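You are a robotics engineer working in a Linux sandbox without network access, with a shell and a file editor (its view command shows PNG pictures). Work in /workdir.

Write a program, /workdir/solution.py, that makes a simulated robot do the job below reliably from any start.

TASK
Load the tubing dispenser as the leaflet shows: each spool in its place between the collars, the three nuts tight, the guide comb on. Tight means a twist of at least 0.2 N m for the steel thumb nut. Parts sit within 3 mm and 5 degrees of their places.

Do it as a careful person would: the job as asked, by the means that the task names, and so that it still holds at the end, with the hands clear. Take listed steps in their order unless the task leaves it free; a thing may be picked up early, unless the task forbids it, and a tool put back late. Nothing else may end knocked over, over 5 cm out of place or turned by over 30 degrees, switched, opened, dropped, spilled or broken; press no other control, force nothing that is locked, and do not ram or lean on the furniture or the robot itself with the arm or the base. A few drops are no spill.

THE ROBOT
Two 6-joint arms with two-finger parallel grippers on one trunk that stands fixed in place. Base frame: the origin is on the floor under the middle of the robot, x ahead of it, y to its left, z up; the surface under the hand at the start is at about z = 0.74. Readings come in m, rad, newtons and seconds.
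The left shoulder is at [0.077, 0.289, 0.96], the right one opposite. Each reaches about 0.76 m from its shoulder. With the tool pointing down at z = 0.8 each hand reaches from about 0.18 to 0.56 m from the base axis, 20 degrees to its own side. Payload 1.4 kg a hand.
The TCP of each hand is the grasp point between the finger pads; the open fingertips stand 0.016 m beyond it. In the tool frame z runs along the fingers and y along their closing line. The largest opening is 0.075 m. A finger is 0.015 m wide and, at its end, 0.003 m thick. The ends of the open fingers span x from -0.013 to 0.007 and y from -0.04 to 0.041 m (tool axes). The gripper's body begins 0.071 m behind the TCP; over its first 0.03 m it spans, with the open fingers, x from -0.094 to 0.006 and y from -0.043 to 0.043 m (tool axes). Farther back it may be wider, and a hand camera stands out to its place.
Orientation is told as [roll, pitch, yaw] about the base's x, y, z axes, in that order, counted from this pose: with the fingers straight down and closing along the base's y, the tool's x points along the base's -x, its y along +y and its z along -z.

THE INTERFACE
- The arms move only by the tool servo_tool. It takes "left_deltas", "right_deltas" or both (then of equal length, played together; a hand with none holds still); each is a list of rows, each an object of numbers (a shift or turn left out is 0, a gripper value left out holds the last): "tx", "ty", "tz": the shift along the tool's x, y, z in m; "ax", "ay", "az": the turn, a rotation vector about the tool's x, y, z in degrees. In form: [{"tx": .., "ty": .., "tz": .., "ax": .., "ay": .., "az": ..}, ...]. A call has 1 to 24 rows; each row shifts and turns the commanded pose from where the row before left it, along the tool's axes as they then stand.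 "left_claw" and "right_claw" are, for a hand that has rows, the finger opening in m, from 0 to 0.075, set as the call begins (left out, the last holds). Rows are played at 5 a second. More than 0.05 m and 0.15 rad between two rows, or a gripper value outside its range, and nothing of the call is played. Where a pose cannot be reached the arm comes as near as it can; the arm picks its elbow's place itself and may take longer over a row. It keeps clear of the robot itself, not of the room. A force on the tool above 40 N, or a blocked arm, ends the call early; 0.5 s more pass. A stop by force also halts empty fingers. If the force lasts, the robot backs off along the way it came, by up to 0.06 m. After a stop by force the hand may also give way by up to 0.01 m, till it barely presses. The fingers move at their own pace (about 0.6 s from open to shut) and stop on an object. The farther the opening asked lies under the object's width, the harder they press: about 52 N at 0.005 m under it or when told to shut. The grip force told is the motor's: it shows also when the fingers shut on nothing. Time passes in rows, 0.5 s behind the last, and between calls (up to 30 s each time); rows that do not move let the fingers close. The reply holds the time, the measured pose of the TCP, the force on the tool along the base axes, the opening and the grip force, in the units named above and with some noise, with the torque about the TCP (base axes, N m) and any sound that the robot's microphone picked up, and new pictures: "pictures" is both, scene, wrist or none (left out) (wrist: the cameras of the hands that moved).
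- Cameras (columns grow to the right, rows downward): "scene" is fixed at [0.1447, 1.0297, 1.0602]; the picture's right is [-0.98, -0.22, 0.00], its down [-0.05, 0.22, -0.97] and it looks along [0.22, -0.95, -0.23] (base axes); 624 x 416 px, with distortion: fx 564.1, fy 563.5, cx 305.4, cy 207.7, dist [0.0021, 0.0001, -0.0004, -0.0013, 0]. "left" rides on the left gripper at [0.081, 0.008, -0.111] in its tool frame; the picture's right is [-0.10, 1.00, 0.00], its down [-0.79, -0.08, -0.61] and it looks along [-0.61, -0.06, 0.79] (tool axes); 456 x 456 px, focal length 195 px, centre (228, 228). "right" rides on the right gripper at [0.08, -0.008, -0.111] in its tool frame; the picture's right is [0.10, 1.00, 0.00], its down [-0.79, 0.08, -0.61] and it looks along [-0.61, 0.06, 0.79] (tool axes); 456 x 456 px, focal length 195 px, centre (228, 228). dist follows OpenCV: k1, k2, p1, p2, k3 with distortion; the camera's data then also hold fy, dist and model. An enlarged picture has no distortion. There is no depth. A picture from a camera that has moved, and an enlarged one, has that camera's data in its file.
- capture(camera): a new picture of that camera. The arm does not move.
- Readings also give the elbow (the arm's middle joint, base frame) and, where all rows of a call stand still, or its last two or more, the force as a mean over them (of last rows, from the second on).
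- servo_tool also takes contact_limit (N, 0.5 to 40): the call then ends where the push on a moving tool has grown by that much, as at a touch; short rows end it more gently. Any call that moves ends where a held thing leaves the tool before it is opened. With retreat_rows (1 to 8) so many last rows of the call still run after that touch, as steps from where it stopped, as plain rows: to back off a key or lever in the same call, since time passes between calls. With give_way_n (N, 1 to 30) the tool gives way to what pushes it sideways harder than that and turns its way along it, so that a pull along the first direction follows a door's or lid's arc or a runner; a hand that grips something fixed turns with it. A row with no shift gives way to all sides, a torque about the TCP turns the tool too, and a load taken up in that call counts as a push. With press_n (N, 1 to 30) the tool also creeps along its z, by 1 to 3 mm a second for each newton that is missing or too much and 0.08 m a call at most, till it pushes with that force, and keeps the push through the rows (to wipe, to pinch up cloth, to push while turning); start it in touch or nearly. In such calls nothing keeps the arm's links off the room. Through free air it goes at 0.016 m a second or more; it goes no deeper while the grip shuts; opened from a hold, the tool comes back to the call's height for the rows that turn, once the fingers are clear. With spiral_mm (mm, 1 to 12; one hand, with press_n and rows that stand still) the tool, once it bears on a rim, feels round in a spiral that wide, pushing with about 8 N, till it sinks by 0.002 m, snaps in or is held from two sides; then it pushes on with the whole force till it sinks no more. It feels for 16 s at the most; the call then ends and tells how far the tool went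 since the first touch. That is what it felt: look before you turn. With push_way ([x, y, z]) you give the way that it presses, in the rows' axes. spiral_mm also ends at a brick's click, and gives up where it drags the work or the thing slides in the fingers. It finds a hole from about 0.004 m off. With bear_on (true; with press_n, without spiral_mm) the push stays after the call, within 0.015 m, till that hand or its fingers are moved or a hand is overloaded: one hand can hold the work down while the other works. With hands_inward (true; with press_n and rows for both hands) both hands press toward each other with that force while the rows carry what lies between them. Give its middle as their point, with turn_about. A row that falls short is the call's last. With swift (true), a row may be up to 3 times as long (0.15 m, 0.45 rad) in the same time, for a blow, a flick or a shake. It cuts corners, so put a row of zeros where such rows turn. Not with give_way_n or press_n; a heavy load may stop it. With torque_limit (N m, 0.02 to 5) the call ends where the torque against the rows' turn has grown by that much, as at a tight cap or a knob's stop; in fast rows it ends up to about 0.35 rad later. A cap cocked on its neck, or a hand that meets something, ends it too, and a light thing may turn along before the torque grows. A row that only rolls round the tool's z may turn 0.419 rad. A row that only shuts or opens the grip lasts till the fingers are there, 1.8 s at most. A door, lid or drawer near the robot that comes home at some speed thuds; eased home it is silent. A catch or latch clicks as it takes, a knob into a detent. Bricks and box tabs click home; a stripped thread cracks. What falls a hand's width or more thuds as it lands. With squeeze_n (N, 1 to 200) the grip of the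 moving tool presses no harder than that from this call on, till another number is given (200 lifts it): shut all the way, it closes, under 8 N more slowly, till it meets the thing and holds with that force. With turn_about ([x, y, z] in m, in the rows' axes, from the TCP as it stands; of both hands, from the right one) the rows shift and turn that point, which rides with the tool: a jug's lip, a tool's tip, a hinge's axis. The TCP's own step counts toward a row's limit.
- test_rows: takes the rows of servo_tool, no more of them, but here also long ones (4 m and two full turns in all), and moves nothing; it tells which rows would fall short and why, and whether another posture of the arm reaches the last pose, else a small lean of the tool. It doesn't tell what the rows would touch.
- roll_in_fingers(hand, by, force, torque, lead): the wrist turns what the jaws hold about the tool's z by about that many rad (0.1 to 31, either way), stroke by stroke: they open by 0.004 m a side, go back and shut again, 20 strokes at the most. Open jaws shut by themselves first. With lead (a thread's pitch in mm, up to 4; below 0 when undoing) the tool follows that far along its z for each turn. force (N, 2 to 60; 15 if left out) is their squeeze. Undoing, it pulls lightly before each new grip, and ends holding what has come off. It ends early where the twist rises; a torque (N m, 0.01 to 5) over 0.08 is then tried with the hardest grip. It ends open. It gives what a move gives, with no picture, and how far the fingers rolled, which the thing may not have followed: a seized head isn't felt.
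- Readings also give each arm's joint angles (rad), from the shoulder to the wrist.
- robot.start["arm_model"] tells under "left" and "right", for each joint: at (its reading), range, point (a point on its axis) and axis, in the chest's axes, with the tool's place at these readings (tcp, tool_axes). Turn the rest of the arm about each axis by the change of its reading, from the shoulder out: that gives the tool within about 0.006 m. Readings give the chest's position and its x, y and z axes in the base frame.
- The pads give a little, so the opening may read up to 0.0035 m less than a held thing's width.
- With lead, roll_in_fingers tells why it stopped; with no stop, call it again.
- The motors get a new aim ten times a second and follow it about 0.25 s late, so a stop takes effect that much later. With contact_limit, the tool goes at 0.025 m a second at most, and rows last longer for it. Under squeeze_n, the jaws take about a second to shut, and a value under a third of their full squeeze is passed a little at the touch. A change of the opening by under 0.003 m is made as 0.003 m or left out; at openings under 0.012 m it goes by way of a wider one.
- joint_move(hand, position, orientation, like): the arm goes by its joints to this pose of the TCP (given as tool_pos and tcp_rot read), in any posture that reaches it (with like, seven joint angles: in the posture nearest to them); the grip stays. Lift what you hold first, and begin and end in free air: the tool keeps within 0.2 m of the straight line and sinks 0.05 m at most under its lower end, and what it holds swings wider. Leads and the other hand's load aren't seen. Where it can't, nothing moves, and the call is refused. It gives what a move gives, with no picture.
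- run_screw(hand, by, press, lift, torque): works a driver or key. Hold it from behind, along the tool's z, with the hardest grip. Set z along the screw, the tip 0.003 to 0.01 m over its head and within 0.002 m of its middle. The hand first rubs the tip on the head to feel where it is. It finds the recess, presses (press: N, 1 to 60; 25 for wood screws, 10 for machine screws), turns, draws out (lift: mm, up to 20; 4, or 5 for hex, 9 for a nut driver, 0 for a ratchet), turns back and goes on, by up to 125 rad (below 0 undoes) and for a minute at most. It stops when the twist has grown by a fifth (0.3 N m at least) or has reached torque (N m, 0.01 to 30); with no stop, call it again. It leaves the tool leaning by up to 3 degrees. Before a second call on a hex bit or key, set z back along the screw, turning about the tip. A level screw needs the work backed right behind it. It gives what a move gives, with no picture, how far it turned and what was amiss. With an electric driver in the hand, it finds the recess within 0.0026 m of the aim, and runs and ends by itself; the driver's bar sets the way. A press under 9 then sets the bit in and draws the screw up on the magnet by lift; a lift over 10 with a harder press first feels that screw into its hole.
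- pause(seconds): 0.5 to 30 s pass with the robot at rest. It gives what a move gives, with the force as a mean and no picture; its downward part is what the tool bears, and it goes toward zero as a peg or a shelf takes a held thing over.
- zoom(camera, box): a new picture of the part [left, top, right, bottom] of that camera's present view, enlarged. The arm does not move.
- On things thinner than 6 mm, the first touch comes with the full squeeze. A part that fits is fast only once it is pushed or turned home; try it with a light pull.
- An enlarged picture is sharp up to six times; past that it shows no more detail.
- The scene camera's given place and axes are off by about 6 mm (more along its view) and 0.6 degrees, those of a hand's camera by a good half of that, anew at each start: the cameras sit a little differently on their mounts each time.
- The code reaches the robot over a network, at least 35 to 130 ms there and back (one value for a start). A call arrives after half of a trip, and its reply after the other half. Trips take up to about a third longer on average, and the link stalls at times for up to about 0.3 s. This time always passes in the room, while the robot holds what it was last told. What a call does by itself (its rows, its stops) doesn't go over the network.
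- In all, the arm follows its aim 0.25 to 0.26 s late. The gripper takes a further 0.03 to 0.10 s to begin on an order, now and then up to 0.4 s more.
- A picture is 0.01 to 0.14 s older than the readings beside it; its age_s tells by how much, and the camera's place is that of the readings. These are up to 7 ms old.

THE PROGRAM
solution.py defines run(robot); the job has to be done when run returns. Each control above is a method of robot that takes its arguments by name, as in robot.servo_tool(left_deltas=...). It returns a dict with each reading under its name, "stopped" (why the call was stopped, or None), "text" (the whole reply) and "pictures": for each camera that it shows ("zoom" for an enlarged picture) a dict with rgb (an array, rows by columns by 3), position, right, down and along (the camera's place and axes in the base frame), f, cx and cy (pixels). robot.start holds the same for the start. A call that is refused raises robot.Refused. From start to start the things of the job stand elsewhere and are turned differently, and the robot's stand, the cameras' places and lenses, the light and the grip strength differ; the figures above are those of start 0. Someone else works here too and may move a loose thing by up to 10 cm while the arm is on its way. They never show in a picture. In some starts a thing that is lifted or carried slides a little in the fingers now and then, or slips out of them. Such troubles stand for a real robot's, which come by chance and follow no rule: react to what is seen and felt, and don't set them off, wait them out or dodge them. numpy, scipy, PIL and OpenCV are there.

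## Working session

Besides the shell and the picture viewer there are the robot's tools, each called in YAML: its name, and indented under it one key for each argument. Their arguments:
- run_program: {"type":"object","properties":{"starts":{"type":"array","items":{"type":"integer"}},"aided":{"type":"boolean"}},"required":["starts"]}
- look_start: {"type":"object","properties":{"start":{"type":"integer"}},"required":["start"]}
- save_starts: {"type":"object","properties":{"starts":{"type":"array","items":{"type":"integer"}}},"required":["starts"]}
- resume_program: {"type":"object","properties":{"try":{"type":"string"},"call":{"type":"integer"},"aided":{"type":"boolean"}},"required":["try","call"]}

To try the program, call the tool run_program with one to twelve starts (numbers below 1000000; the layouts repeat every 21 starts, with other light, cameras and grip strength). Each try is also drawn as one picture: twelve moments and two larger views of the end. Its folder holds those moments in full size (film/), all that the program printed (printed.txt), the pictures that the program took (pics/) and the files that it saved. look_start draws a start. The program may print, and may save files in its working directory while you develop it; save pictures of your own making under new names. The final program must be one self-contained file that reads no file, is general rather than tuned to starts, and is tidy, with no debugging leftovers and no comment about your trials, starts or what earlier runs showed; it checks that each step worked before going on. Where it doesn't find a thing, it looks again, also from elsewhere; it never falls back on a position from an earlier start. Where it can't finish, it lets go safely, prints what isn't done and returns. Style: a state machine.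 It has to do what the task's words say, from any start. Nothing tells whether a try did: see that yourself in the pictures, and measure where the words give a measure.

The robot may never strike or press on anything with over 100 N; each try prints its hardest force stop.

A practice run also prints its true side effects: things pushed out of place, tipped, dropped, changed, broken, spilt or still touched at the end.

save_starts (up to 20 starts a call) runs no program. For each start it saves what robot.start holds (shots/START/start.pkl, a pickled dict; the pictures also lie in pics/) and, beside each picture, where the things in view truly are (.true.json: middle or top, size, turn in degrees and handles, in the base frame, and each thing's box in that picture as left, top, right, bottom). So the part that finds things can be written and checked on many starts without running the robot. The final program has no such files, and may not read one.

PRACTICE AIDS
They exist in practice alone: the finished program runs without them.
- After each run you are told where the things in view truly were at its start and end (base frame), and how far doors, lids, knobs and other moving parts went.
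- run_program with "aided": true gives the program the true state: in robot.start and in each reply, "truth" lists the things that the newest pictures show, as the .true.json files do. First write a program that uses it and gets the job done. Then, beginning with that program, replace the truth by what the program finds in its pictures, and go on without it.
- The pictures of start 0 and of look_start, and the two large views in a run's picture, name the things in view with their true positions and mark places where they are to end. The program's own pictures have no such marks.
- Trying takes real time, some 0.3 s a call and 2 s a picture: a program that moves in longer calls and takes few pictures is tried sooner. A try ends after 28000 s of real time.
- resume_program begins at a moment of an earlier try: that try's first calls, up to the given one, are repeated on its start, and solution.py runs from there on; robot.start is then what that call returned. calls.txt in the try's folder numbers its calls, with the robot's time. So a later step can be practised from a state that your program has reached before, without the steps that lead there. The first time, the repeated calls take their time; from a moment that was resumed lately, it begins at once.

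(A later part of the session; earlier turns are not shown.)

```bash
cd /workdir; cat src/e_motion.py
```

```text
# ---------------------------------------------------------------- moving an arm

class Trouble(Exception):
    """A step went wrong; the state machine decides how to go on."""


class NoWay(Trouble):
    """The arm has not moved, for want of a clear way."""


ROW_SHIFT, ROW_TURN, CALL_ROWS = 0.048, 0.145, 24
HIGHEST_HAND = TABLE + 0.29
BIAS = np.array([0, -2, -2, -1, 0, 0.5]) / 1000
FRICTION = np.array([4.4, 4.2, 9, 10.3, 8, 6.4]) / 1000
LOAD_FRICTION = np.array([0, 1.26, 0, 0, 0, 0]) / 1000
STIFFNESS = np.array([80, 80, 80, 40, 10, 10])
GRIP_POINT = np.array([1, 0, 12]) * MM


def paces(first, last, shift, turn=0.1):
    """For each row, the part of the way from first to last that is done; it begins and ends slowly."""
    distance, angle = gap(first, last)
    count = int(np.ceil(max(distance / shift, angle / turn))) + 2
    pace = np.minimum(np.minimum(np.arange(count) + 1.0, np.arange(count, 0, -1) - 0.5) / 2.5, 1) ** 1.5
    return np.cumsum(pace) / pace.sum()


class Arm(ArmModel):
    """Moves a hand to true poses. The aim, the joint angles commanded, leads by the lag of friction and load."""

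    def __init__(self, robot, belief, name):
        super().__init__(belief, name)
        self.robot = robot
        self.begin_at(robot.start)
        picture = robot.start["pictures"][name]
        self.lens = picture["f"], np.array([picture["cx"], picture["cy"]]), len(picture["rgb"])
        self.fingers.settle(self.world(), [0.5 * MM] * 3 + [0.2 * DEG] * 3, self)

    def begin_at(self, reply):
        """At the start, and after a stop of either arm, the commanded pose is the measured one."""
        self.read(reply)
        self.aim, self.command = self.q, forward(self.q, self.side)[0]

    def load(self):
        return next((thing for thing in self.belief.members
                     if getattr(thing, "holder", None) is self and thing is not self.fingers), None)

    def play(self, aims, opening=None, **options):
        """Takes the aim through these joint angles, in one row each unless that is too far."""
        path = [self.aim]
        for goal in np.clip(aims, LOWEST + (0, 0, 0.3, 0, 0, 0), HIGHEST):
            distance, angle = gap(forward(path[-1], self.side)[0], forward(goal, self.side)[0])
            path += list(np.linspace(path[-1], goal, int(1.05 * max(distance / ROW_SHIFT, angle / ROW_TURN)) + 2)[1:])
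        if opening is not None:
            options[self.name + "_claw"] = float(np.clip(opening, 0, 0.075))
        for first in range(1, len(path), CALL_ROWS):
            self.send(path[first:first + CALL_ROWS], options)

    def send(self, aims, options):
        """One call. The rows are rounded as the robot rounds them, so that the commanded pose stays known."""
        rows, command = [], self.command
        for aim in aims:
            step = inverse(command) @ forward(aim, self.side)[0]
            shift, turn = step[:3, 3].round(4), (rotvec(step) / DEG).round(2)
            command = command @ frame(shift, rot(turn * DEG))
            rows.append(dict(zip(("tx", "ty", "tz", "ax", "ay", "az"), [*shift.tolist(), *turn.tolist()])))
        self.read(self.robot.servo_tool(**{self.name + "_deltas": rows}, **options))
        self.aim, self.command = aims[-1], command
        if self.reply["stopped"]:
            for member in self.belief.members:
                if isinstance(member, Arm):
                    member.begin_at(self.reply)
            raise Trouble(f"the {self.name} arm was {self.reply['stopped']}")

    def grip(self, opening, **options):
        self.play([self.aim], opening, **options)

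    def lags(self, q):
        """How far the aim must lead the joints to hold them here, and how much more to move them."""
        pose, points, axes = forward(q, self.side)
        weight = self.load().shape.weight if self.load() else 0.0
        return (BIAS + weight * np.cross(axes, pose[:3, 3] - points)[:, 2] / STIFFNESS,
                FRICTION + LOAD_FRICTION * np.abs(gravity_torques(q, self.side)))

    def twist(self):
        """The torque with which the hand turns what it holds clockwise, as seen from above."""
        return self.reply[self.name + "_moment"][2]

    def follow(self, poses, wait=0, **options):
        """Takes the hand through the poses, after so many rows of waiting."""
        q, way, travel = self.q.copy(), self.way.copy(), np.zeros(6)
        bias, friction = self.lags(q)
        pull = np.clip((self.aim - q - bias) / friction, -1.3, 1.3)
        aims = [self.aim] * wait
        for pose in poses:
            step = self.solve(pose, way)[0] - q
            step *= np.abs(step) > 0.0005
            travel = np.where(step * travel < 0, 0, travel) + step
            way, q, pull = np.clip(way + step / 0.003, -1, 1), q + step, np.where(step, np.sign(step), pull)
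            bias, friction = self.lags(q)
            aims.append(q + bias + pull * friction)
        self.play(aims, **options)
        REC.notes.append((REC.n(), self.name, q.copy(), self.q.copy(), self.aim.copy(), pull.copy(), travel.copy(), True, bias, friction, self.opening, REC.load(self), REC.state))
        moved = np.abs(travel) > 0.008
        self.way[moved] = pull[moved]

    def move(self, goal, shift=0.03, **options):
        start = self.hand()
        self.follow([between(start, goal, part) for part in paces(start, goal, shift)], **options)

    def sink(self, depth, **options):
        """Lowers the aim as it is, so that each joint goes on against the same friction."""
        aimed = forward(self.aim, self.side)[0]
        self.play([backward(lifted(aimed, -depth * part), self.side)[0]
                   for part in paces(aimed, lifted(aimed, depth), 0.007)], **options)

    def land(self, goal, points, within):
        """Comes down on goal, and does so again while these points of the hand miss their places sideways."""
        allowance = np.zeros(3)
        for tolerance in (*within * 1.15 ** np.arange(7), 5 * MM):
            self.move(shifted(goal, allowance), shift=0.01)
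            misses = transform(goal, points) - transform(self.hand(), points)
            REC.note("   land", misses[:, :2].ravel() / MM, "high", -misses[:, 2] / MM)
            if (np.linalg.norm(misses[:, :2], axis=1).max() < tolerance
                    and np.abs(misses[:, 2]).max() < 2 * MM + tolerance / 2):
                return
            if np.abs(misses).max() > 0.012:
                break
            allowance = np.clip(allowance + 0.35 * misses.mean(0), -4 * MM, 4 * MM)
            self.move(lifted(goal, 0.012), shift=0.012)
        raise Trouble(f"the {self.name} hand does not get to its goal")

    def route(self, *stops):
        """Poses on a way through these stops on which the joints turn evenly."""
        poses = []
        for first, last in zip(stops, stops[1:]):
            start, end = (backward(pose, self.side)[0] for pose in (first, last))
            poses += [forward(start + part * (end - start), self.side)[0] for part in paces(first, last, 0.036)]
        return poses

    def above(self, hand):
        """The poses within reach among some that lie above this one and nearer to the shoulder."""
        inward = -arm_plane(self.bearing(hand[:3, 3]))[0]
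        poses = [shifted(hand, back * inward + up * UP) for back in (0, 0.04, 0.09, 0.16) for up in (0.02, 0.06, 0.11, 0.18)]
        return [pose for pose in poses if pose[2, 3] < HIGHEST_HAND and self.solve(pose)[1] > 5 * MM]

    def look(self, points=None, margin=10):
        """A picture; given points, it is enlarged to a square round them."""
        if points is None:
            return View(self, self.robot.capture(camera=self.name)["pictures"][self.name])
        focal, centre, size = self.lens
        local = transform(inverse(self.camera()), points)
        pixels = (centre + focal * local[:, :2] / local[:, 2:].clip(0.02)).clip(0, size)
        side = int(np.clip(np.ptp(pixels, axis=0).max() + 2 * margin, size / 6, size))
        left, top = (int(value) for value in np.clip((pixels.min(0) + pixels.max(0) - side) / 2, 0, size - side))
        return View(self, self.robot.zoom(camera=self.name, box=[left, top, left + side, top + side])["pictures"]["zoom"])

    def gaze(self, target, distance, yaw, tilt):
        """The hand's pose that puts the target this far off in the part of the picture clear of the fingers."""
        axes = hand_axes(yaw, tilt)
        sight = np.array([-0.13, 0, 0.99])
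        return frame(target - axes @ (distance * sight + CAMERA_MOUNTS[self.name][:3, 3]), axes)

    def sees(self, hand, points):
        """Whether most of these points are in sight from this pose of the hand, past the robot's platform."""
        eye = (hand @ inverse(self.fingers.pose) @ self.mount())[:3, 3]
        return PLATFORM.solids[0].hides(points, eye, np.zeros(len(points))).mean() < 0.3

    def bearing(self, place):
        return np.arctan2(place[1] - self.side * SHOULDER[1], place[0] - SHOULDER[0])
```

```bash
cd /workdir; cat src/f_bench.py src/g_plan.py
```

```text
# ---------------------------------------------------------------- the bench: seeing things and keeping clear of them

ROD_SPOOLS = ("black", "red", "blue"), ("yellow", "green", "orange")
LAYERS = [("brass collar", 12, [None] * 3), ("spool", 24, ROD_SPOOLS[0]), ("spacer", 60, [None] * 3),
          ("spool", 78, ROD_SPOOLS[1]), ("white collar", 114, [None] * 3)]
STEPS = ([(kind, colour, np.array([0, y, z]) * MM) for kind, z, colours in LAYERS for colour, y in zip(colours, RODS)]
         + [("bar", None, np.array([0, 0, ROD_SHOULDER]) * MM)]
         + [("nut", None, np.array([0, y, ROD_SHOULDER + 12]) * MM) for y in RODS]
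         + [("comb", None, np.array([PIN_X, 0, PLATE_TOP]) * MM)])
LOOKOUTS = [(0.36, 0.12, -20, 10), (0.47, 0.06, -30, 22), (0.56, 0.32, 0, 24), (0.27, 0.32, 0, 5),
            (0.26, 0.08, -40, 0), (0.4, 0.33, 3, 12), (0.6, 0.12, -20, 32), (0.64, 0.32, 0, 34)]
PARKING = 3
GOOD_SCORE, CLEAR_SCORE, SURE_SCORE = 0.42, 0.5, 0.6
LINK_RADIUS, ARMS_APART, FARTHEST_THING = 0.04, 0.11, 0.72


class Bench:
    """Both arms and all things."""

    def __init__(self, robot):
        self.belief = Belief()
        self.arms = [Arm(robot, self.belief, name) for name in ("right", "left")]
        self.base = Thing(self.belief, "base", BASE)
        self.parts = [Thing(self.belief, kind, SHAPES[kind]) for kind, _, _ in STEPS]
        self.platform = Thing(self.belief, "platform", PLATFORM)
        self.bare, self.misleading = np.zeros(cells(TABLE_CELL).shape[:2], bool), []
        for arm in self.arms:
            View(arm, robot.start["pictures"][arm.name]).fit([arm.fingers], [], [arm.fingers])

    def known(self):
        return [thing for thing in (self.base, *self.parts) if thing.known and (thing.holder is not self.base or self.base.known)]

    def missing(self):
        return [thing for thing in (self.base, *self.parts) if not thing.known]

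    def obstacles(self):
        return [self.platform, *self.known()]

    def observe(self, view, *sought):
        """Corrects the belief by a view; gives the score and the number of samples of each thing in it."""
        return dict.fromkeys(sought, (0.0, 0)) | self.fit(view, [thing for thing in self.known() if view.frames(thing.skin())], sought)

    def fit(self, view, things, sought):
        """Fits things to a view, and reads the colour of the spools that show well."""
        scores = view.fit(things, self.obstacles(), sought)
        for thing, (score, count) in scores.items():
            if thing.kind == "spool" and score > GOOD_SCORE and count > 25:
                thing.colour = tubing_colour(view, thing, self.obstacles()) or thing.colour
        return scores

    def rate(self, view, thing):
        """Corrects the belief by a view; gives how well it shows a thing, or that together with what it bears."""
        group = [thing] + [part for part in self.known() if part.holder is thing]
        found = self.observe(view, *group)
        scores, counts = np.array([found[each] for each in group]).T
        return max(scores[0] * (counts[0] > 15), scores @ counts / counts.sum() if counts.sum() > 100 else 0.0)

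    def confirm(self, arm, thing, around=0.0, also=(), least=CLEAR_SCORE, guesses=()):
        """Whether an enlarged picture of a thing, and of further points, shows it where it should be or at one
        of the guesses. Unless the first fit is sure or the base bears the thing, the arm's pose is doubted too."""
        points = np.vstack([thing.skin(), *also])
        view = arm.look(np.vstack([points + around * offset for offset in (*np.eye(3)[:2], *-np.eye(3)[:2])]))
        before, poses = self.belief.snapshot(), [thing.world(), *guesses]
        fits = [(least, before), (self.rate(view, thing), self.belief.snapshot())]
        if guesses or (fits[1][0] < SURE_SCORE and thing.holder is not self.base):
            for pose in poses:
                self.belief.restore(before)
                thing.pose = thing.pose @ inverse(thing.world()) @ pose
                arm.doubt()
                fits.append((self.rate(view, thing) - 0.03, self.belief.snapshot()))
        score, after = max(fits, key=lambda fit: fit[0])
        REC.note("   confirm", thing.kind, np.array([fit[0] for fit in fits[1:]]) * 100)
        self.belief.restore(after)
        return score > least

    def discover(self, view):
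        """Drops the loose parts that a view doesn't bear out, and takes up the missing things that it shows."""
        for thing, (score, count) in self.observe(view, *self.known()[:1]).items():
            if thing in self.parts and thing.holder is None and count > 60 and score < 0.2:
                thing.known = False
        found = [(merit + (kind == "base"), kind, pose) for kind in {thing.kind for thing in self.missing()}
                 for merit, pose in (round_candidates if SHAPES[kind].round else long_candidates)(view, kind)]
        for merit, kind, pose in sorted(found, key=lambda each: -each[0]):
            shape = SHAPES[kind]
            if shape.round:
                on_plate = along_sight(view, pose, TABLE + PLATE_TOP * MM)
                pose = (on_plate if self.base.known and self.base.distance(on_plate[None, :3, 3]) < 2 * MM
                        else along_sight(view, pose, floor_under(view, pose, shape)))
            core = transform(lifted(pose, 0.2 * shape.height), 0.6 * shape.skin)
            thing = next((thing for thing in self.missing() if thing.kind == kind), None)
            if thing and merit > 0.45 and self.may_be_at(kind, pose) and all(other.distance(core) > 0 for other in self.known()):
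                thing.settle(pose, RESTING * (3, 3, 1, 1, 1, 1))
                thing.colour = None
                score, count = self.fit(view, [thing], [thing])[thing]
                thing.known = (score > GOOD_SCORE and count > (25 if shape.round else 100)
                               and (kind != "bar" or bar_holes_show(view, thing.world())))

    def may_be_at(self, kind, pose):
        """Whether this pose is within reach, and no such thing has been sought there in vain."""
        return (min(length(pose[:2, 3] - SHOULDER[:2] * (1, arm.side)) for arm in self.arms) < FARTHEST_THING
                and all(gap(pose, there)[0] > 0.02 for each, there in self.misleading if each == kind))

    def go_to(self, arm, hand):
        """Whether there was a way for the hand to this pose."""
        try:
            self.park(self.other(arm))
            self.travel(arm, hand)
        except NoWay:
            return False
        return True

    def map_table(self, part):
        """Finds out afresh where the table is bare, but for this part."""
        places = cells(TABLE_CELL)
        local = transform(inverse(part.world()), np.dstack([places, np.full(places.shape[:2], TABLE + 5 * MM)]))
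        seen = np.min([solid.distance(local.reshape(-1, 3)) for solid in part.shape.solids], axis=0) < 0.016
        for arm, number in itertools.product(self.arms, (4, 0, 7, 5)):
            if self.go_to(arm, self.lookout(arm, number)):
                view = arm.look()
                self.discover(view)
                seen |= bare_table(view).ravel()
        self.bare = cv2.erode(seen.reshape(places.shape[:2]).astype(np.uint8), np.ones((5, 5))) > 0

    def is_bare(self, points):
        index = np.round((points[:, :2] - AREA[0]) / TABLE_CELL).astype(int)
        return (index >= 0).all() and (index < self.bare.shape).all() and self.bare[tuple(index.T)].all()

    def lookout(self, arm, number):
        x, y, yaw, tilt = LOOKOUTS[number]
        return arm.gaze(np.array([x, arm.side * y, TABLE]), 0.35, arm.side * yaw * DEG, tilt * DEG)

    def outlooks(self, arm, place):
        """Poses of a hand from which it sees this place from different sides."""
        poses = []
        for turn in (0, -0.5, 0.5):
            options = [arm.gaze(place, distance, arm.bearing(place) + turn, tilt * DEG)
                       for distance in (0.22, 0.28, 0.34) for tilt in (12, 24, 36, 48, 0, -12, -24)]
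            poses += [hand for hand in options if arm.solve(hand)[1] > 0.01 and abs(hand[1, 3]) < max(SHOULDER[1], abs(place[1]))
                      and arm.sees(hand, place[None] - (0.012, 0, 0)) and self.clearance(arm, hand, arm.opening) > 0.025][:1]
        return poses

    def other(self, arm):
        return self.arms[arm is self.arms[0]]

    def park(self, arm):
        if gap(arm.hand(), self.lookout(arm, PARKING))[0] > 0.03:
            self.travel(arm, self.lookout(arm, PARKING))

    def room(self, points, ignored=(), most=0.03):
        """How far these points stay from everything."""
        for thing in self.obstacles():
            if thing not in ignored and thing.holder not in self.arms:
                near = points[np.linalg.norm(points[:, :2] - thing.place()[:2], axis=1) < thing.shape.reach + most]
                most = min(most, thing.distance(near)) if len(near) else most
        return most

    def clearance(self, arm, hand, opening, load=None, ignored=()):
        """How far the arm stays from everything, with the points load that it carries."""
        body = transform(hand, BODY_SKIN)
        points = np.vstack([body, transform(hand, finger_skin(opening))] + ([] if load is None else [load]))
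        return min(body[:, 2].min() - TRAY_RIM, self.room(points, ignored), self.elbow_room(arm, hand),
                   self.room(skeleton(hand, arm.side), [*ignored, self.platform], 0.03 + LINK_RADIUS) - LINK_RADIUS)

    def elbow_room(self, arm, hand):
        """How far the arm stays from the other one when that is parked."""
        own, other = (np.vstack([skeleton(pose, side), transform(pose, HAND_CORE)])
                      for pose, side in ((hand, arm.side), (self.lookout(self.other(arm), PARKING), -arm.side)))
        return np.linalg.norm(own[:, None] - other, axis=2).min() - ARMS_APART

    def travel(self, arm, goal):
        """Takes the hand and its load to goal by the shortest way that is clear, over two stops at the most."""
        start, part = arm.hand(), arm.load()
        load = part and transform(inverse(start), part.skin())

        def room(hand):
            return self.clearance(arm, hand, arm.opening, part and transform(hand, load))

        @functools.cache
        def is_clear(first, last, margin):
            poses = arm.route(stops[first], stops[last])
            poses += [between(before, after, 0.5) for before, after in zip([stops[first], *poses], poses)]
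            return all(room(hand) > min(margin, *(free - 2 * MM + 0.25 * gap(hand, end)[0] for end, free in ends))
                       and hand[2, 3] > min(start[2, 3], goal[2, 3]) - 0.015 for hand in poses)

        ends = [(start, room(start)), (goal, room(goal))]
        stops = [start, goal] + [stop for hand in (start, between(start, goal, 0.5), goal) for stop in arm.above(hand)]
        apart = [[np.dot(gap(first, last), (1, 0.1)) + 0.03 for last in stops] for first in stops]
        for margin in (0.018, 0.006):
            free = [number for number in range(2, len(stops)) if room(stops[number]) > margin]
            ways = [(0, *via, 1) for count in range(3) for via in itertools.permutations(free, count)]
            for way in sorted(ways, key=lambda way: sum(apart[first][last] for first, last in zip(way, way[1:]))):
                if all(is_clear(first, last, margin) for first, last in sorted(zip(way, way[1:]), key=min)):
                    REC.note("   way", way, margin)
                    return arm.follow(arm.route(*(stops[number] for number in way)))
        raise NoWay(f"the {arm.name} arm has no clear way")

# ---------------------------------------------------------------- choosing arm and grasp

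HOVER, LEAST_SPARE, LEAST_ROOM = 0.03, 4 * MM, 1.8 * MM
FAIR_MERIT, RELAY_COST = 0.35, 0.5
SWEEP_STEP, WIDEST_SWEEP = 10 * DEG, 120 * DEG
FINGER_CORNER = np.array([5.9, 0, 15.9]) * MM


class Grasp:
    """A hand's pose in the frame of a part, the part's width between the pads, and a rating."""

    def __init__(self, hand, width, merit=0.0):
        self.hand, self.width, self.merit = hand, width, merit
        self.opening = min(width + 0.02, 0.075) if width else 0.0


def pinch(width, floor, tilt, yaw=0.0, along=0.0):
    """The grasp whose lowest corner is floor mm over the part's underside; the angles are in degrees."""
    axes, sin = hand_axes(yaw * DEG, tilt * DEG), np.sin(tilt * DEG)
    point = np.array([0, along, floor + 4 * np.cos(tilt * DEG) + max(5 * sin, -9 * sin)]) * MM
    return Grasp(frame(point - axes @ GRIP_POINT, axes), width * MM, -0.006 * abs(tilt - 25) - 0.004 * abs(along))


GRASPS = {"bar": [pinch(26, 3.5, tilt, 90, along) for tilt in range(0, 60, 8) for along in (0, -30, 30, -58, -85)],
          "comb": [pinch(32, 16, tilt) for tilt in range(-30, 60, 5)],
          "nut": [pinch(25, 5, tilt) for tilt in range(0, 62, 5)]}
GRASPS |= {kind: [pinch(SHAPES[kind].width / MM, floor, tilt) for tilt in range(10, 62, 5)]
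           for kind, floor in (("brass collar", 4), ("spacer", 6), ("white collar", 4), ("spool", 8))}


def spun(pose, angle):
    return pose @ standing(0, 0, 0, angle)


def towed(pose, hole, shift):
    """The pose of the bar after the hole at this distance from its middle has been drawn by a small shift."""
    front, back = transform(pose, [(0, hole, 0), (0, -0.8 * hole, 0)])
    return shifted(turned(pose, UP * np.cross(front - back, shift)[2] / (1.8 * hole) ** 2, front), shift)


class Station:
    """A way for an arm to hold a part at a place: how the part is turned there, how far short of the place
    the hand must stop, and how far it can turn a nut in one stroke."""

    def __init__(self, merit, arm, grasp, place, pose, short=0.0, sweep=0.0):
        self.merit, self.arm, self.grasp, self.short, self.sweep = merit, arm, grasp, short, sweep
        self.place, self.pose, self.turn = place, pose, inverse(place) @ pose


class Plan:
    """An arm takes a part from one station to another. Its aim is to seat the part, to set it aside or to tow it."""

    def __init__(self, part, source, goal, aim="seat"):
        self.part, self.source, self.goal, self.aim = part, source, goal, aim
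        self.arm, self.grasp = source.arm, source.grasp
        self.merit = min(source.merit, goal.merit) + 0.2 * max(source.merit, goal.merit)


def best(options):
    return max(filter(None, options), key=lambda option: option.merit, default=None)


class Planner:
    def __init__(self, bench):
        self.bench, self.failed = bench, []

    def entry(self, pose):
        """How far above this pose a part meets the tips of the rods or pins; 0 away from them."""
        x, y, z = transform(inverse(self.bench.base.world()), pose[:3, 3]) / MM
        if abs(x) < 10 and min(abs(y - rod) for rod in RODS) < 10:
            return (ROD_TOP - z) * MM
        return (PIN_TOP - z) * MM if abs(x - PIN_X) < 5 and abs(y) < 5 else 0.0

    def rise(self, pose):
        """How far a part must be lifted from this pose to be free."""
        return max(self.entry(pose) + 0.014, 0.02) if self.entry(pose) else HOVER

    def shortfall(self, arm, part, pose, grasp):
        """How far above this pose the hand must stop to stay clear; None if the part can't be let go there."""
        hand, lowest = pose @ grasp.hand, None
        for height in np.linspace(self.rise(pose), 0, int(self.rise(pose) / 0.01) + 2):
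            if self.bench.clearance(arm, lifted(hand, height), grasp.opening, ignored=[part]) < LEAST_ROOM:
                break
            lowest = height
        return lowest if lowest is not None and lowest <= max(self.entry(pose) - 0.04, 0) else None

    def ease(self, arm, pose, grasp):
        """A rating of the arm's posture over and at this pose of a part, or None if that is out of reach."""
        hands = pose @ grasp.hand, lifted(pose @ grasp.hand, self.rise(pose))
        (q, low), (_, high) = map(arm.solve, hands)
        if min(low, high) < LEAST_SPARE or (arm.side * pose[1, 3] < -0.1 and self.bench.elbow_room(arm, hands[1]) < 0.025):
            return None
        failures = sum(plan.arm is arm and gap(plan.grasp.hand, grasp.hand)[1] < 12 * DEG for plan in self.failed)
        return (min(low, high, 0.03) / 0.03 - 0.2 * abs(q[5]) - 0.2 * abs(q[4] - np.pi / 2)
                + grasp.merit - 0.25 * failures - 0.15 * (not arm.sees(hands[0], pose[None, :3, 3])))

    def station(self, arm, part, pose, grasp):
        """The best way to hold a part that stands like this with this grasp, or None."""
        if part.kind == "nut" and self.entry(pose):
            return self.sweep(arm, part, pose, grasp)
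        facing = arm.bearing(pose[:3, 3]) - yaw_of(pose)
        alike = [spun(pose, turn) for turn in (facing + np.arange(-50, 51, 10) * DEG if part.shape.round else (0, np.pi))]
        if part.kind == "bar" and self.entry(pose):
            alike = [each @ frame(axes=rot((0, roll * DEG, 0))) for each in alike for roll in range(-12, 13, 3)]
        rated = [(merit - 8 * lean_of(each), each) for each in alike
                 for merit in [self.ease(arm, each, grasp)] if merit is not None]
        for merit, each in sorted(rated, key=lambda pair: -pair[0]):
            short = self.shortfall(arm, part, each, grasp)
            if short is not None:
                short = self.entry(pose) - 0.01 if lean_of(each) > 7 * DEG else short
                return Station(merit - 4 * short, arm, grasp, pose, each, short)
        return None

    def sweep(self, arm, part, place, grasp):
        """The station from which the hand can turn a nut farthest clockwise in one stroke, or None."""
        pose = spun(place, arm.bearing(place[:3, 3]) - yaw_of(place))

        def works(angle):
            return (self.ease(arm, spun(pose, angle), grasp) is not None
                    and self.bench.clearance(arm, spun(pose, angle) @ grasp.hand, grasp.opening, ignored=[part]) > LEAST_ROOM)

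        ends = [0.0, 0.0]
        for end, step in enumerate((SWEEP_STEP, -SWEEP_STEP)):
            while abs(ends[end]) < WIDEST_SWEEP / 2 - DEG and works(ends[end] + step):
                ends[end] += step
        sweep = ends[0] - ends[1]
        if sweep < 25 * DEG or not works(0):
            return None
        merit = sweep / WIDEST_SWEEP + 0.3 * self.ease(arm, pose, grasp)
        return Station(merit, arm, grasp, place, spun(pose, ends[0]), sweep=sweep)

    def stations(self, part, pose, like=None):
        """All ways to hold a part at this pose, or those with the arm and grasp of one of the stations like."""
        holds = ([(arm, grasp) for arm in self.bench.arms for grasp in GRASPS[part.kind]] if like is None
                 else [(station.arm, station.grasp) for station in like])
        return [station for arm, grasp in holds for station in [self.station(arm, part, pose, grasp)] if station]

    def direct(self, part, goals):
        """The best plan that takes a part to one of the stations goals in one grasp, or None."""
        return best(Plan(part, source, goal) for goal in goals for source in self.stations(part, part.world(), [goal]))

    def spots(self, part):
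        """Poses on the bare table at which a part can be set down, those near the robot's middle first."""
        outline = np.vstack([part.shape.skin, circle(part.shape.width / 2 + 0.016, 0)[:, :3]])
        places = [(x, y) for x in np.arange(0.24, 0.6, 0.02) for y in np.arange(-0.3, 0.41, 0.02)]
        poses = [standing(x, y, TABLE, yaw) for x, y in sorted(places, key=lambda at: np.hypot(at[0] - 0.34, at[1] / 2))
                 for yaw in ([0] if part.shape.round else np.arange(-90, 90, 10) * DEG)]
        return [pose for pose in poses if self.bench.is_bare(transform(pose, outline))
                and self.bench.room(transform(pose, outline), [part]) > 0.008]

    def relay(self, part, goals):
        """A plan that sets a part down where another grasp can take it on to one of the stations goals, or None."""
        sources = self.stations(part, part.world())
        plans, spots = [], self.spots(part) if sources else []
        for spot in spots[::len(spots) // 150 + 1]:
            onward = best(Plan(part, source, goal) for goal in goals for source in self.stations(part, spot, [goal]))
            plan = onward and best(Plan(part, source, goal, "aside")
                                   for source in sources for goal in self.stations(part, spot, [source]))
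            if plan:
                plan.merit = min(plan.merit, onward.merit) + 0.2 * max(plan.merit, onward.merit) - RELAY_COST
                plans.append(plan)
            if len(plans) > 12:
                break
        return best(plans)

    def hook(self, bar, hole, shift):
        """The best station for a shut hand to set its corner in this hole of the bar and draw it by shift, or None."""
        pose, hooks = bar.world(), []
        for arm, turn, tilt in itertools.product(self.bench.arms, range(-45, 46, 15), range(25, 50, 6)):
            axes = hand_axes(arm.bearing(transform(pose, (0, hole, 0))) + turn * DEG - yaw_of(pose), tilt * DEG)
            grasp = Grasp(frame((0, hole, BAR.height + 2 * MM) - axes @ FINGER_CORNER, axes), 0.0)
            merit = self.ease(arm, pose, grasp)
            if merit is not None:
                hooks.append(Station(merit, arm, grasp, pose, pose))
        for hook in sorted(hooks, key=lambda hook: -hook.merit):
            hands = [shifted(pose @ hook.grasp.hand, part * shift + height * UP)
                     for part in np.linspace(0, 1, 5) for height in (-4 * MM, HOVER)]
            if all(hook.arm.solve(hand)[1] > LEAST_SPARE
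                   and self.bench.clearance(hook.arm, hand, 0.0, ignored=[bar]) > 4 * MM for hand in hands):
                return hook
        return None

    def tow(self, bar):
        """A plan that draws the bar along the table to where a hand can take it, or None."""
        tows = []
        for hole, heading in itertools.product((RODS[0] * MM, RODS[-1] * MM), np.arange(105, 256, 15) * DEG):
            pose, step = bar.world(), 0.015 * arm_plane(heading)[0]
            for steps in range(1, 10):
                pose = towed(pose, hole, step)
                skin = transform(pose, BAR.skin)
                if not self.bench.is_bare(skin) or self.bench.room(skin, [bar]) < 8 * MM:
                    break
                onward = best(self.stations(bar, pose))
                tows.append(((onward.merit if onward else -2 - 5 * pose[0, 3]) - 0.03 * steps, hole, steps * step, pose))
        for merit, hole, shift, pose in sorted(tows, key=lambda each: -each[0]):
            hook = self.hook(bar, hole, shift) if length(shift) > 0.02 else None
            if hook:
                return Plan(bar, hook, Station(merit, hook.arm, hook.grasp, pose, pose), "tow")
        return None
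```

```bash
cd /workdir; cat src/h_job.py
```

```text
# ---------------------------------------------------------------- the state machine

IN_HAND = np.array([0.7 * MM, 0.3 * MM, 0.7 * MM, 0.5 * DEG, 1.5 * DEG, 0.7 * DEG])
SLID = np.array([1 * MM, 0.1 * MM, 1 * MM, 0.2 * DEG, 2 * DEG, 0.2 * DEG])
SEATED = np.array([0.4 * MM, 0.4 * MM, 0.7 * MM, 0.3 * DEG, 0.3 * DEG, 0.3 * DEG])
NUDGED = np.array([1 * MM, 1 * MM, 0, 0, 0, 0.4 * DEG])
RINGS = {kind for kind, _, _ in LAYERS}
HOLES = {"bar": (RODS[0], RODS[-1]), "comb": PIN_YS}
PITCH, ENOUGH_TWIST, AIMED_TWIST = 1.25 * MM, 0.32, 0.4
MOST_TROUBLES = 12


class Job:
    """Each state is a method that gives the next state."""

    def __init__(self, robot):
        self.robot, self.bench = robot, Bench(robot)
        self.planner = Planner(self.bench)
        self.placed, self.tight, self.plan = [], [], None
        self.troubles, self.tries, self.twist = 0, 0, 0.0
        self.state = self.survey

    def run(self):
        while self.state is not None:
            self.state = self.step()

    def step(self):
        try:
            return self.state()
        except (Trouble, self.robot.Refused) as trouble:
            print(f"Step {len(self.placed) + 1}: {trouble}.")
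            self.troubles += 1
            return self.recover if self.troubles <= MOST_TROUBLES else self.give_up

    def seat(self, part=None):
        """The place of a part: that of the next step, unless the part is on already."""
        return self.bench.base.world() @ frame(STEPS[self.placed.index(part) if part in self.placed else len(self.placed)][2])

    def candidates(self):
        """The parts at hand for the leaflet's next step; for want of the right spool, those of unknown colour."""
        kind, colour, _ = STEPS[len(self.placed)]
        loose = [part for part in self.bench.known() if part.kind == kind and part not in self.placed]
        return [part for part in loose if part.colour == colour] or [part for part in loose if part.colour is None]

    def slack_nuts(self):
        return [part for part in self.placed if part.kind == "nut" and part not in self.tight]

    def survey(self):
        """Both arms look over the table, and learn their errors by it."""
        for arm, number in itertools.product(self.bench.arms, range(4)):
            if self.bench.go_to(arm, self.bench.lookout(arm, number)):
                self.bench.discover(arm.look())
        return self.search

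    def search(self):
        """Looks for what is missing: round the place where the last part was, then from the lookouts."""
        bench, outlooks = self.bench, []
        if self.plan is not None and bench.missing():
            place = np.array([*self.plan.part.place()[:2], TABLE])
            outlooks = [(self.plan.arm, hand) for hand in bench.outlooks(self.plan.arm, place)]
        outlooks += [(arm, bench.lookout(arm, number)) for numbers in (range(4, len(LOOKOUTS)), range(4))
                     for arm in bench.arms for number in numbers]
        for arm, hand in outlooks:
            if bench.missing() and bench.go_to(arm, hand):
                bench.discover(arm.look())
        if bench.missing():
            bench.misleading.clear()
        if not bench.base.known:
            raise Trouble("the base is not to be found")
        return self.carry if self.plan and self.plan.arm.load() else self.choose

    def recover(self):
        """Frees the hand after a trouble, and decides how to go on."""
        if self.plan is None:
            self.forget(self.candidates())
            return self.search
        arm, part = self.plan.arm, self.plan.part
        self.planner.failed.append(self.plan)
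        offset = part.place() - self.seat(part)[:3, 3]
        at_seat = arm.load() and self.bench.base.known and length(offset[:2]) < 0.012
        if arm.load() and self.holds():
            if at_seat and offset[2] < self.planner.entry(self.seat()) - self.gate_depth():
                return self.release
            arm.move(lifted(arm.hand(), 0.015))
            near_source = gap(part.world(), self.plan.source.pose)[0] < 0.07
            return self.put_back if near_source or self.troubles > 1 else self.search
        if at_seat:
            return self.release
        if part not in self.placed:
            part.settle(part.world())
            self.forget([part])
        arm.grip(self.plan.grasp.opening, squeeze_n=200)
        if self.bench.clearance(arm, arm.hand(), arm.opening) < 0.012 or arm.hand()[2, 3] < TABLE + 0.04:
            arm.move(lifted(arm.hand(), 0.03))
        return self.search

    def forget(self, parts):
        """Has these parts sought anew. After more than one trouble, other places than the first one's come first."""
        if self.troubles > 1 and parts:
            self.bench.misleading.append((parts[0].kind, parts[0].world()))
        for part in parts:
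            part.known = False

    def holds(self):
        """Whether the fingers stand at the part's width."""
        return -5 * MM < self.plan.arm.opening - self.plan.grasp.width < 2 * MM

    def choose(self):
        if len(self.placed) == len(STEPS):
            return self.finish
        if len(self.placed) == len(STEPS) - 1 and self.slack_nuts():
            return self.reach_nut
        if not self.candidates():
            raise Trouble(f"no {STEPS[len(self.placed)][0]} is to be found")
        goals = self.planner.stations(self.candidates()[0], self.seat())
        self.plan = best(self.planner.direct(part, goals) for part in self.candidates())
        if goals and (self.plan is None or self.plan.merit < FAIR_MERIT):
            part = self.plan.part if self.plan else self.candidates()[0]
            self.bench.map_table(part)
            self.plan = best([self.plan, self.planner.relay(part, goals)])
            if self.plan is None and part.kind == "bar":
                self.plan = self.planner.tow(part)
        if self.plan is None:
            raise Trouble(f"the {STEPS[len(self.placed)][0]} or its place is out of reach")
        return self.approach

    def approach(self):
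        """Brings the fingers to the part, with a look from high and one from low above it.
        Where the robot's platform hides it from there, it is measured from an outlook."""
        bench, arm, part, grasp = self.bench, self.plan.arm, self.plan.part, self.plan.grasp
        part.pose = spun(part.pose, yaw_of(self.plan.source.pose) - yaw_of(part.world()))
        high, in_sight = min(part.shape.height + 0.012, 0.045), arm.sees(part.world() @ grasp.hand, part.skin())
        arm.grip(grasp.opening)
        if not any(bench.go_to(arm, hand) for hand in
                   ([lifted(part.world() @ grasp.hand, high)] if in_sight else bench.outlooks(arm, part.place()))):
            raise Trouble(f"there is no clear way to the {part.kind}")
        part.doubt(RESTING * (1, 1, 0, 0, 0, 0.5 * (not part.shape.round)))
        if not bench.confirm(arm, part, around=0.06):
            raise Trouble(f"the {part.kind} is not where it was")
        if part not in self.candidates():
            return self.choose
        if not in_sight:
            bench.travel(arm, lifted(part.world() @ grasp.hand, high))
            bench.observe(arm.look())
        arm.move(lifted(part.world() @ grasp.hand, 0.014), shift=0.012)
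        if in_sight and not bench.confirm(arm, part, around=0.015):
            raise Trouble(f"the {part.kind} is not under the fingers")
        if part.colour != STEPS[len(self.placed)][1]:
            raise Trouble("the spool's colour is not to be made out")
        arm.land(part.world() @ grasp.hand, [GRIP_POINT], 2.2 * MM if grasp.width else 1.2 * MM)
        return self.tow if self.plan.aim == "tow" else self.pick

    def tow(self):
        """Draws the bar nearer by the corner of the shut fingers, which sits in a hole of it."""
        arm, bar, plan = self.plan.arm, self.plan.part, self.plan
        corner = transform(plan.grasp.hand, FINGER_CORNER)
        shift = transform(plan.goal.pose, corner) - transform(bar.world(), corner)
        pressed = lifted(arm.hand(), -0.014)
        arm.sink(0.014)
        REC.note("   hooked", (transform(inverse(bar.world()) @ arm.hand(), FINGER_CORNER) - corner) / MM)
        arm.follow([shifted(pressed, part * shift) for part in paces(pressed, shifted(pressed, shift), 0.005)])
        REC.note("   towed", (transform(inverse(plan.goal.pose) @ arm.hand(), FINGER_CORNER) - corner) / MM)
        bar.settle(plan.goal.pose, RESTING * (2, 2, 1, 1, 1, 3))
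        arm.move(lifted(arm.hand(), HOVER), shift=0.012)
        if not self.bench.confirm(arm, bar, around=0.04):
            raise Trouble("the bar is not where it was drawn to")
        self.troubles += 1
        return self.choose if self.troubles <= MOST_TROUBLES else self.give_up

    def pick(self):
        arm, part, grasp = self.plan.arm, self.plan.part, self.plan.grasp
        arm.grip(0)
        if not self.holds():
            raise Trouble(f"the fingers did not get the {part.kind}")
        hand = arm.hand()
        aside = (hand[:3, 3] - transform(part.world(), grasp.hand[:3, 3])) @ hand[:3, 1]
        self.plan.source.pose = part.world()
        part.settle(shifted(part.world(), aside * hand[:3, 1]), IN_HAND, arm)
        arm.move(lifted(hand, HOVER), shift=0.012)
        if arm.sees(arm.hand(), part.skin()):
            self.find_in_hand()
        if gap(self.held().hand, grasp.hand)[0] > 0.012:
            raise Trouble(f"the {part.kind} has slid too far in the fingers")
        return self.carry if self.plan.aim == "seat" else self.set_aside

    def find_in_hand(self, also=()):
        """Measures how the part sits in the fingers, in which it may have slid."""
        arm, part = self.plan.arm, self.plan.part
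        before = part.pose
        part.doubt(SLID)
        if self.holds() and self.bench.confirm(arm, part, 0.014, also, SURE_SCORE):
            REC.note("   slid", 1, np.array(gap(before, part.pose)) / (MM, DEG))
            return
        part.doubt(3 * SLID)
        pads, closing = transform(arm.hand(), GRIP_POINT), arm.hand()[:3, 1]
        guesses = ([lifted(part.world(), -slide * MM) for slide in range(5, 30, 5)]
                   + [turned(part.world(), closing * angle * DEG, pads) for angle in (-36, -24, -12, 12, 24, 36)])
        if not (self.holds() and self.bench.confirm(arm, part, 0.035, also, guesses=guesses)):
            raise Trouble(f"the {part.kind} is not in the hand as it was")
        REC.note("   slid", 5, np.array(gap(before, part.pose)) / (MM, DEG))

    def hand_for(self, pose):
        """The hand's pose that gives the part in it this pose."""
        return pose @ inverse(self.plan.part.world()) @ self.plan.arm.hand()

    def goal(self, height=0.0):
        """The pose that the part is to have at this height over its seat."""
        return lifted(self.seat(self.plan.part) @ self.plan.goal.turn, height)

    def holes(self, pose):
        return transform(pose, [(0, y * MM, 0) for y in HOLES.get(self.plan.part.kind, [0])])

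    def height(self):
        """How far the highest hole of the part is over its seat."""
        return self.holes(self.plan.part.world())[:, 2].max() - self.goal()[2, 3]

    def set_aside(self):
        arm, spot = self.plan.arm, self.plan.goal.pose
        self.bench.travel(arm, self.hand_for(lifted(spot, HOVER)))
        self.bench.observe(arm.look())
        self.find_in_hand()
        return self.set_down(self.hand_for(spot), spot)

    def put_back(self):
        """Takes the part back to where it came from, for a new grasp."""
        source, arm = self.plan.source, self.plan.arm
        hand = source.pose @ source.grasp.hand
        hand = lifted(hand, max(source.pose[2, 3] - transform(hand @ inverse(arm.hand()), self.plan.part.skin())[:, 2].min(), 0))
        self.bench.park(self.bench.other(arm))
        self.bench.travel(arm, lifted(hand, HOVER))
        return self.set_down(hand, source.pose)

    def set_down(self, hand, spot):
        arm, part = self.plan.arm, self.plan.part
        arm.move(lifted(hand, -2 * MM), shift=0.008)
        arm.grip(self.plan.grasp.opening)
        part.settle(standing(*part.place()[:2], spot[2, 3], yaw_of(part.world())))
        arm.move(lifted(arm.hand(), part.shape.height + 0.015), shift=0.015)
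        if not self.bench.confirm(arm, part, around=0.03):
            raise Trouble(f"the {part.kind} does not stand where it was set down")
        return self.choose

    def held(self):
        """The grasp as it has turned out."""
        return Grasp(inverse(self.plan.part.world()) @ self.plan.arm.hand(), self.plan.grasp.width)

    def off_plan(self):
        """Whether the part has slid, or the base has moved, too far for the plan to hold."""
        return any(distance > 7 * MM or angle > 7 * DEG for distance, angle
                   in (gap(self.held().hand, self.plan.grasp.hand), gap(self.seat(), self.plan.goal.place)))

    def carry(self):
        plan = self.plan
        if plan.aim == "aside":
            return self.set_aside
        if self.off_plan():
            goal = self.planner.station(plan.arm, plan.part, self.seat(), self.held())
            REC.note("   replanned", goal and goal.merit)
            if goal is None:
                raise Trouble(f"the {plan.part.kind} can't be seated as it is held")
            plan.goal, plan.grasp = goal, goal.grasp
        self.bench.park(self.bench.other(plan.arm))
        self.bench.travel(plan.arm, self.hand_for(self.goal(self.planner.rise(self.seat()))))
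        self.find_base()
        self.tries = 0
        return self.insert

    def find_base(self):
        """Measures where the base stands, which any touch may have shifted."""
        base = self.bench.base
        base.doubt(NUDGED)
        base.known = self.bench.confirm(self.plan.arm, base, least=GOOD_SCORE)
        if not base.known:
            raise Trouble("the base is not where it was")
        return True

    def again(self, state, most, complaint):
        """Gives this state for one more try, unless there have been too many."""
        self.tries += 1
        if self.tries > most:
            raise Trouble(complaint)
        return state

    def gate_depth(self):
        """How far under the tips of the rods or pins the part begins to be a close fit."""
        return (ROD_TOP - ROD_SHOULDER) * MM * (self.plan.part.kind in RINGS)

    def insert(self):
        """Lines the part's holes up just over the gate, the level of the close fit, and lowers it through.
        After a try in vain, it is measured and lined up once more from right over the gate."""
        arm, part = self.plan.arm, self.plan.part
        gate = self.planner.entry(self.seat()) - self.gate_depth()
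        behind = -0.4 * MM * arm_plane(arm.bearing(part.place()))[0]
        if self.tries:
            arm.doubt()
        for _ in range(2 if self.tries else 1):
            self.find_in_hand(self.holes(self.goal(gate - 0.02)))
            if self.off_plan():
                return self.carry
            arm.land(self.hand_for(shifted(self.goal(gate + 4 * MM), behind)),
                     transform(inverse(arm.hand()), self.holes(part.world())), 1.3 * MM if part.kind in RINGS else 0.8 * MM)
        if part.kind == "nut":
            return self.start_nut
        arm.sink(self.height() - gate + 0.011)
        REC.note("   sunk", (self.height() - gate) / MM, (self.holes(self.goal()) - self.holes(part.world()))[:, :2].ravel() / MM, arm.reply[arm.name + "_force"])
        if self.height() > gate - 5 * MM:
            arm.move(self.hand_for(self.goal(gate + 0.016)), shift=0.01)
            return self.again(self.insert, 5, f"the {part.kind} does not go on")
        arm.move(self.hand_for(self.goal(self.plan.goal.short)), shift=0.012)
        REC.note("   low", self.plan.goal.short / MM, self.height() / MM, arm.reply[arm.name + "_force"])
        return self.release

    def swing(self, first, last, height, hold, **options):
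        """Takes the hand round the rod from one clockwise angle to another; hold is its pose in the nut's frame."""
        angles = np.linspace(first, last, int(abs(last - first) / 0.13) + 2)[1:]
        self.plan.arm.follow([spun(self.goal(height), -angle) @ hold for angle in angles], **options)

    def start_nut(self):
        """Gives the nut its first turn on the thread, and tries it with a light pull."""
        arm, part, gate = self.plan.arm, self.plan.part, self.planner.entry(self.seat())
        hold, sweep = inverse(part.world()) @ arm.hand(), self.plan.goal.sweep
        arm.sink(self.height() - gate + 5 * MM)
        REC.note("   sunk", (self.height() - gate) / MM, (self.holes(self.goal()) - self.holes(part.world()))[:, :2].ravel() / MM, arm.reply[arm.name + "_force"])
        self.swing(0, sweep, gate - 3 * MM, hold)
        before = self.height()
        arm.move(lifted(arm.hand(), 9 * MM), shift=0.005)
        REC.note("   pulled", (before - gate) / MM, (self.height() - before) / MM, arm.reply[arm.name + "_force"])
        if self.height() - before > 5 * MM:
            self.swing(sweep, 0, gate + 0.016, hold)
            return self.again(self.insert, 7, "the nut does not take the thread")
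        arm.move(lifted(arm.hand(), before - self.height()))
        return self.release

    def release(self):
        arm, part, seat = self.plan.arm, self.plan.part, self.seat()
        rise = self.planner.rise(seat) - self.height()
        arm.grip(self.plan.grasp.opening)
        part.settle(lifted(seat, self.planner.entry(seat) * (part.kind == "nut")), SEATED, self.bench.base)
        arm.move(lifted(arm.hand(), max(rise, 0)), shift=0.02)
        return self.check

    def check(self):
        """Looks whether the part is in its place; if it doesn't seem so, also from elsewhere."""
        bench, arm, part = self.bench, self.plan.arm, self.plan.part
        if not (bench.confirm(arm, part, around=0.03)
                or any(bench.go_to(arm, hand) and self.find_base() and bench.confirm(arm, part, around=0.03)
                       for hand in bench.outlooks(arm, part.place()))):
            raise Trouble(f"the {part.kind} is not in its place")
        self.placed.append(part)
        self.troubles, self.planner.failed = 0, []
        return self.choose

    def reach_nut(self):
        """Brings the hand that can turn it best over the next slack nut."""
        nut = self.slack_nuts()[0]
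        station = best(self.planner.stations(nut, self.seat(nut)))
        if station is None:
            raise Trouble("no hand can turn the nut")
        self.plan, self.tries, self.twist = Plan(nut, station, station), 0, 0.0
        self.bench.park(self.bench.other(station.arm))
        station.arm.grip(station.grasp.opening)
        self.bench.travel(station.arm, spun(self.goal(HOVER), -station.sweep / 2) @ station.grasp.hand)
        return self.gauge_nut

    def gauge_nut(self):
        """Measures how high the nut stands. It is tight if it is down and has borne enough twist."""
        arm, nut = self.plan.arm, self.plan.part
        self.find_base()
        nut.doubt(np.array([0, 0, 1.5 * MM, 0, 0, 0]))
        if not self.bench.confirm(arm, nut, around=0.03):
            raise Trouble("the nut is not on its rod")
        REC.note("   gauge", self.height() / MM)
        if self.twist > ENOUGH_TWIST and self.height() < 2 * MM:
            self.tight.append(nut)
            self.troubles, self.planner.failed = 0, []
            return self.choose
        return self.again(self.run_down, 8, "the nut does not get tight")

    def run_down(self):
        """Spins the nut toward the bar with a grip so light that it slips when the nut gets there."""
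        arm, nut, grasp, sweep = self.plan.arm, self.plan.part, self.plan.grasp, self.plan.goal.sweep
        left = max(self.height() + 1.2 * MM, 0.5 * MM)
        strokes = int(np.ceil(min(left / PITCH, 3.6) * 2 * np.pi / sweep))
        self.swing(sweep / 2, 0, HOVER, grasp.hand)
        arm.land(self.goal(self.height()) @ grasp.hand, [GRIP_POINT], 2.2 * MM)
        for stroke in range(strokes):
            if stroke:
                self.swing(sweep, 0, self.height(), grasp.hand, wait=3, opening=grasp.width + 0.012)
            self.swing(0, sweep, self.height(), grasp.hand, wait=6, opening=0, squeeze_n=20)
            REC.note("   stroke", arm.twist(), transform(inverse(self.goal(self.height())), (arm.hand() @ inverse(grasp.hand))[:3, 3]) / MM)
            if not self.holds():
                raise Trouble("the fingers did not get the nut")
            nut.pose = lifted(nut.pose, -np.clip(self.height(), 0, PITCH * sweep / (2 * np.pi)))
            left -= PITCH * sweep / (2 * np.pi)
        self.swing(sweep, sweep / 2 - 20 * DEG, self.height(), grasp.hand, wait=3, opening=grasp.opening, squeeze_n=200)
        return self.tighten if left <= 0 else self.leave_nut

    def tighten(self):
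        """Turns the nut on in small steps with the full grip, till the wrist feels the twist."""
        arm, nut, grasp = self.plan.arm, self.plan.part, self.plan.grasp
        angles = self.plan.goal.sweep / 2 + np.arange(-12, 13, 3) * DEG
        self.swing(angles[0] - 8 * DEG, angles[0], 0, grasp.hand)
        REC.note("   at", transform(inverse(self.goal()), (arm.hand() @ inverse(grasp.hand))[:3, 3]) / MM)
        twists, self.twist = [0.0], 0.0
        arm.grip(0)
        for first, last in zip(angles, angles[1:]):
            if self.twist < AIMED_TWIST and self.holds():
                self.swing(first, last, 0, grasp.hand)
                twists.append(arm.twist())
                self.twist = np.mean(sorted(twists)[-2:])
        REC.note("   twists", twists[1:])
        arm.grip(grasp.opening)
        return self.leave_nut

    def leave_nut(self):
        self.plan.arm.move(spun(self.goal(HOVER), -self.plan.goal.sweep / 2) @ self.plan.grasp.hand, shift=0.012)
        return self.gauge_nut

    def finish(self):
        for arm in self.bench.arms:
            self.bench.park(arm)
        print("The dispenser is loaded.")

    def give_up(self):
        """Sets down what is held, takes the hands away and tells what is not done."""
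        with contextlib.suppress(Trouble, self.robot.Refused):
            if self.plan and self.plan.arm.load() and self.holds():
                self.put_back()
        for arm in self.bench.arms:
            with contextlib.suppress(Trouble, self.robot.Refused):
                arm.grip(min(arm.opening + 0.02, 0.075))
                self.bench.park(arm)
        left = [" ".join(filter(None, (colour, kind))) for kind, colour, _ in STEPS[len(self.placed):]]
        print(f"Not done. Not in place: {', '.join(left) or 'nothing'}. Nuts not tight: {len(RODS) - len(self.tight)}.")


def run(robot):
    Job(robot).run()
```

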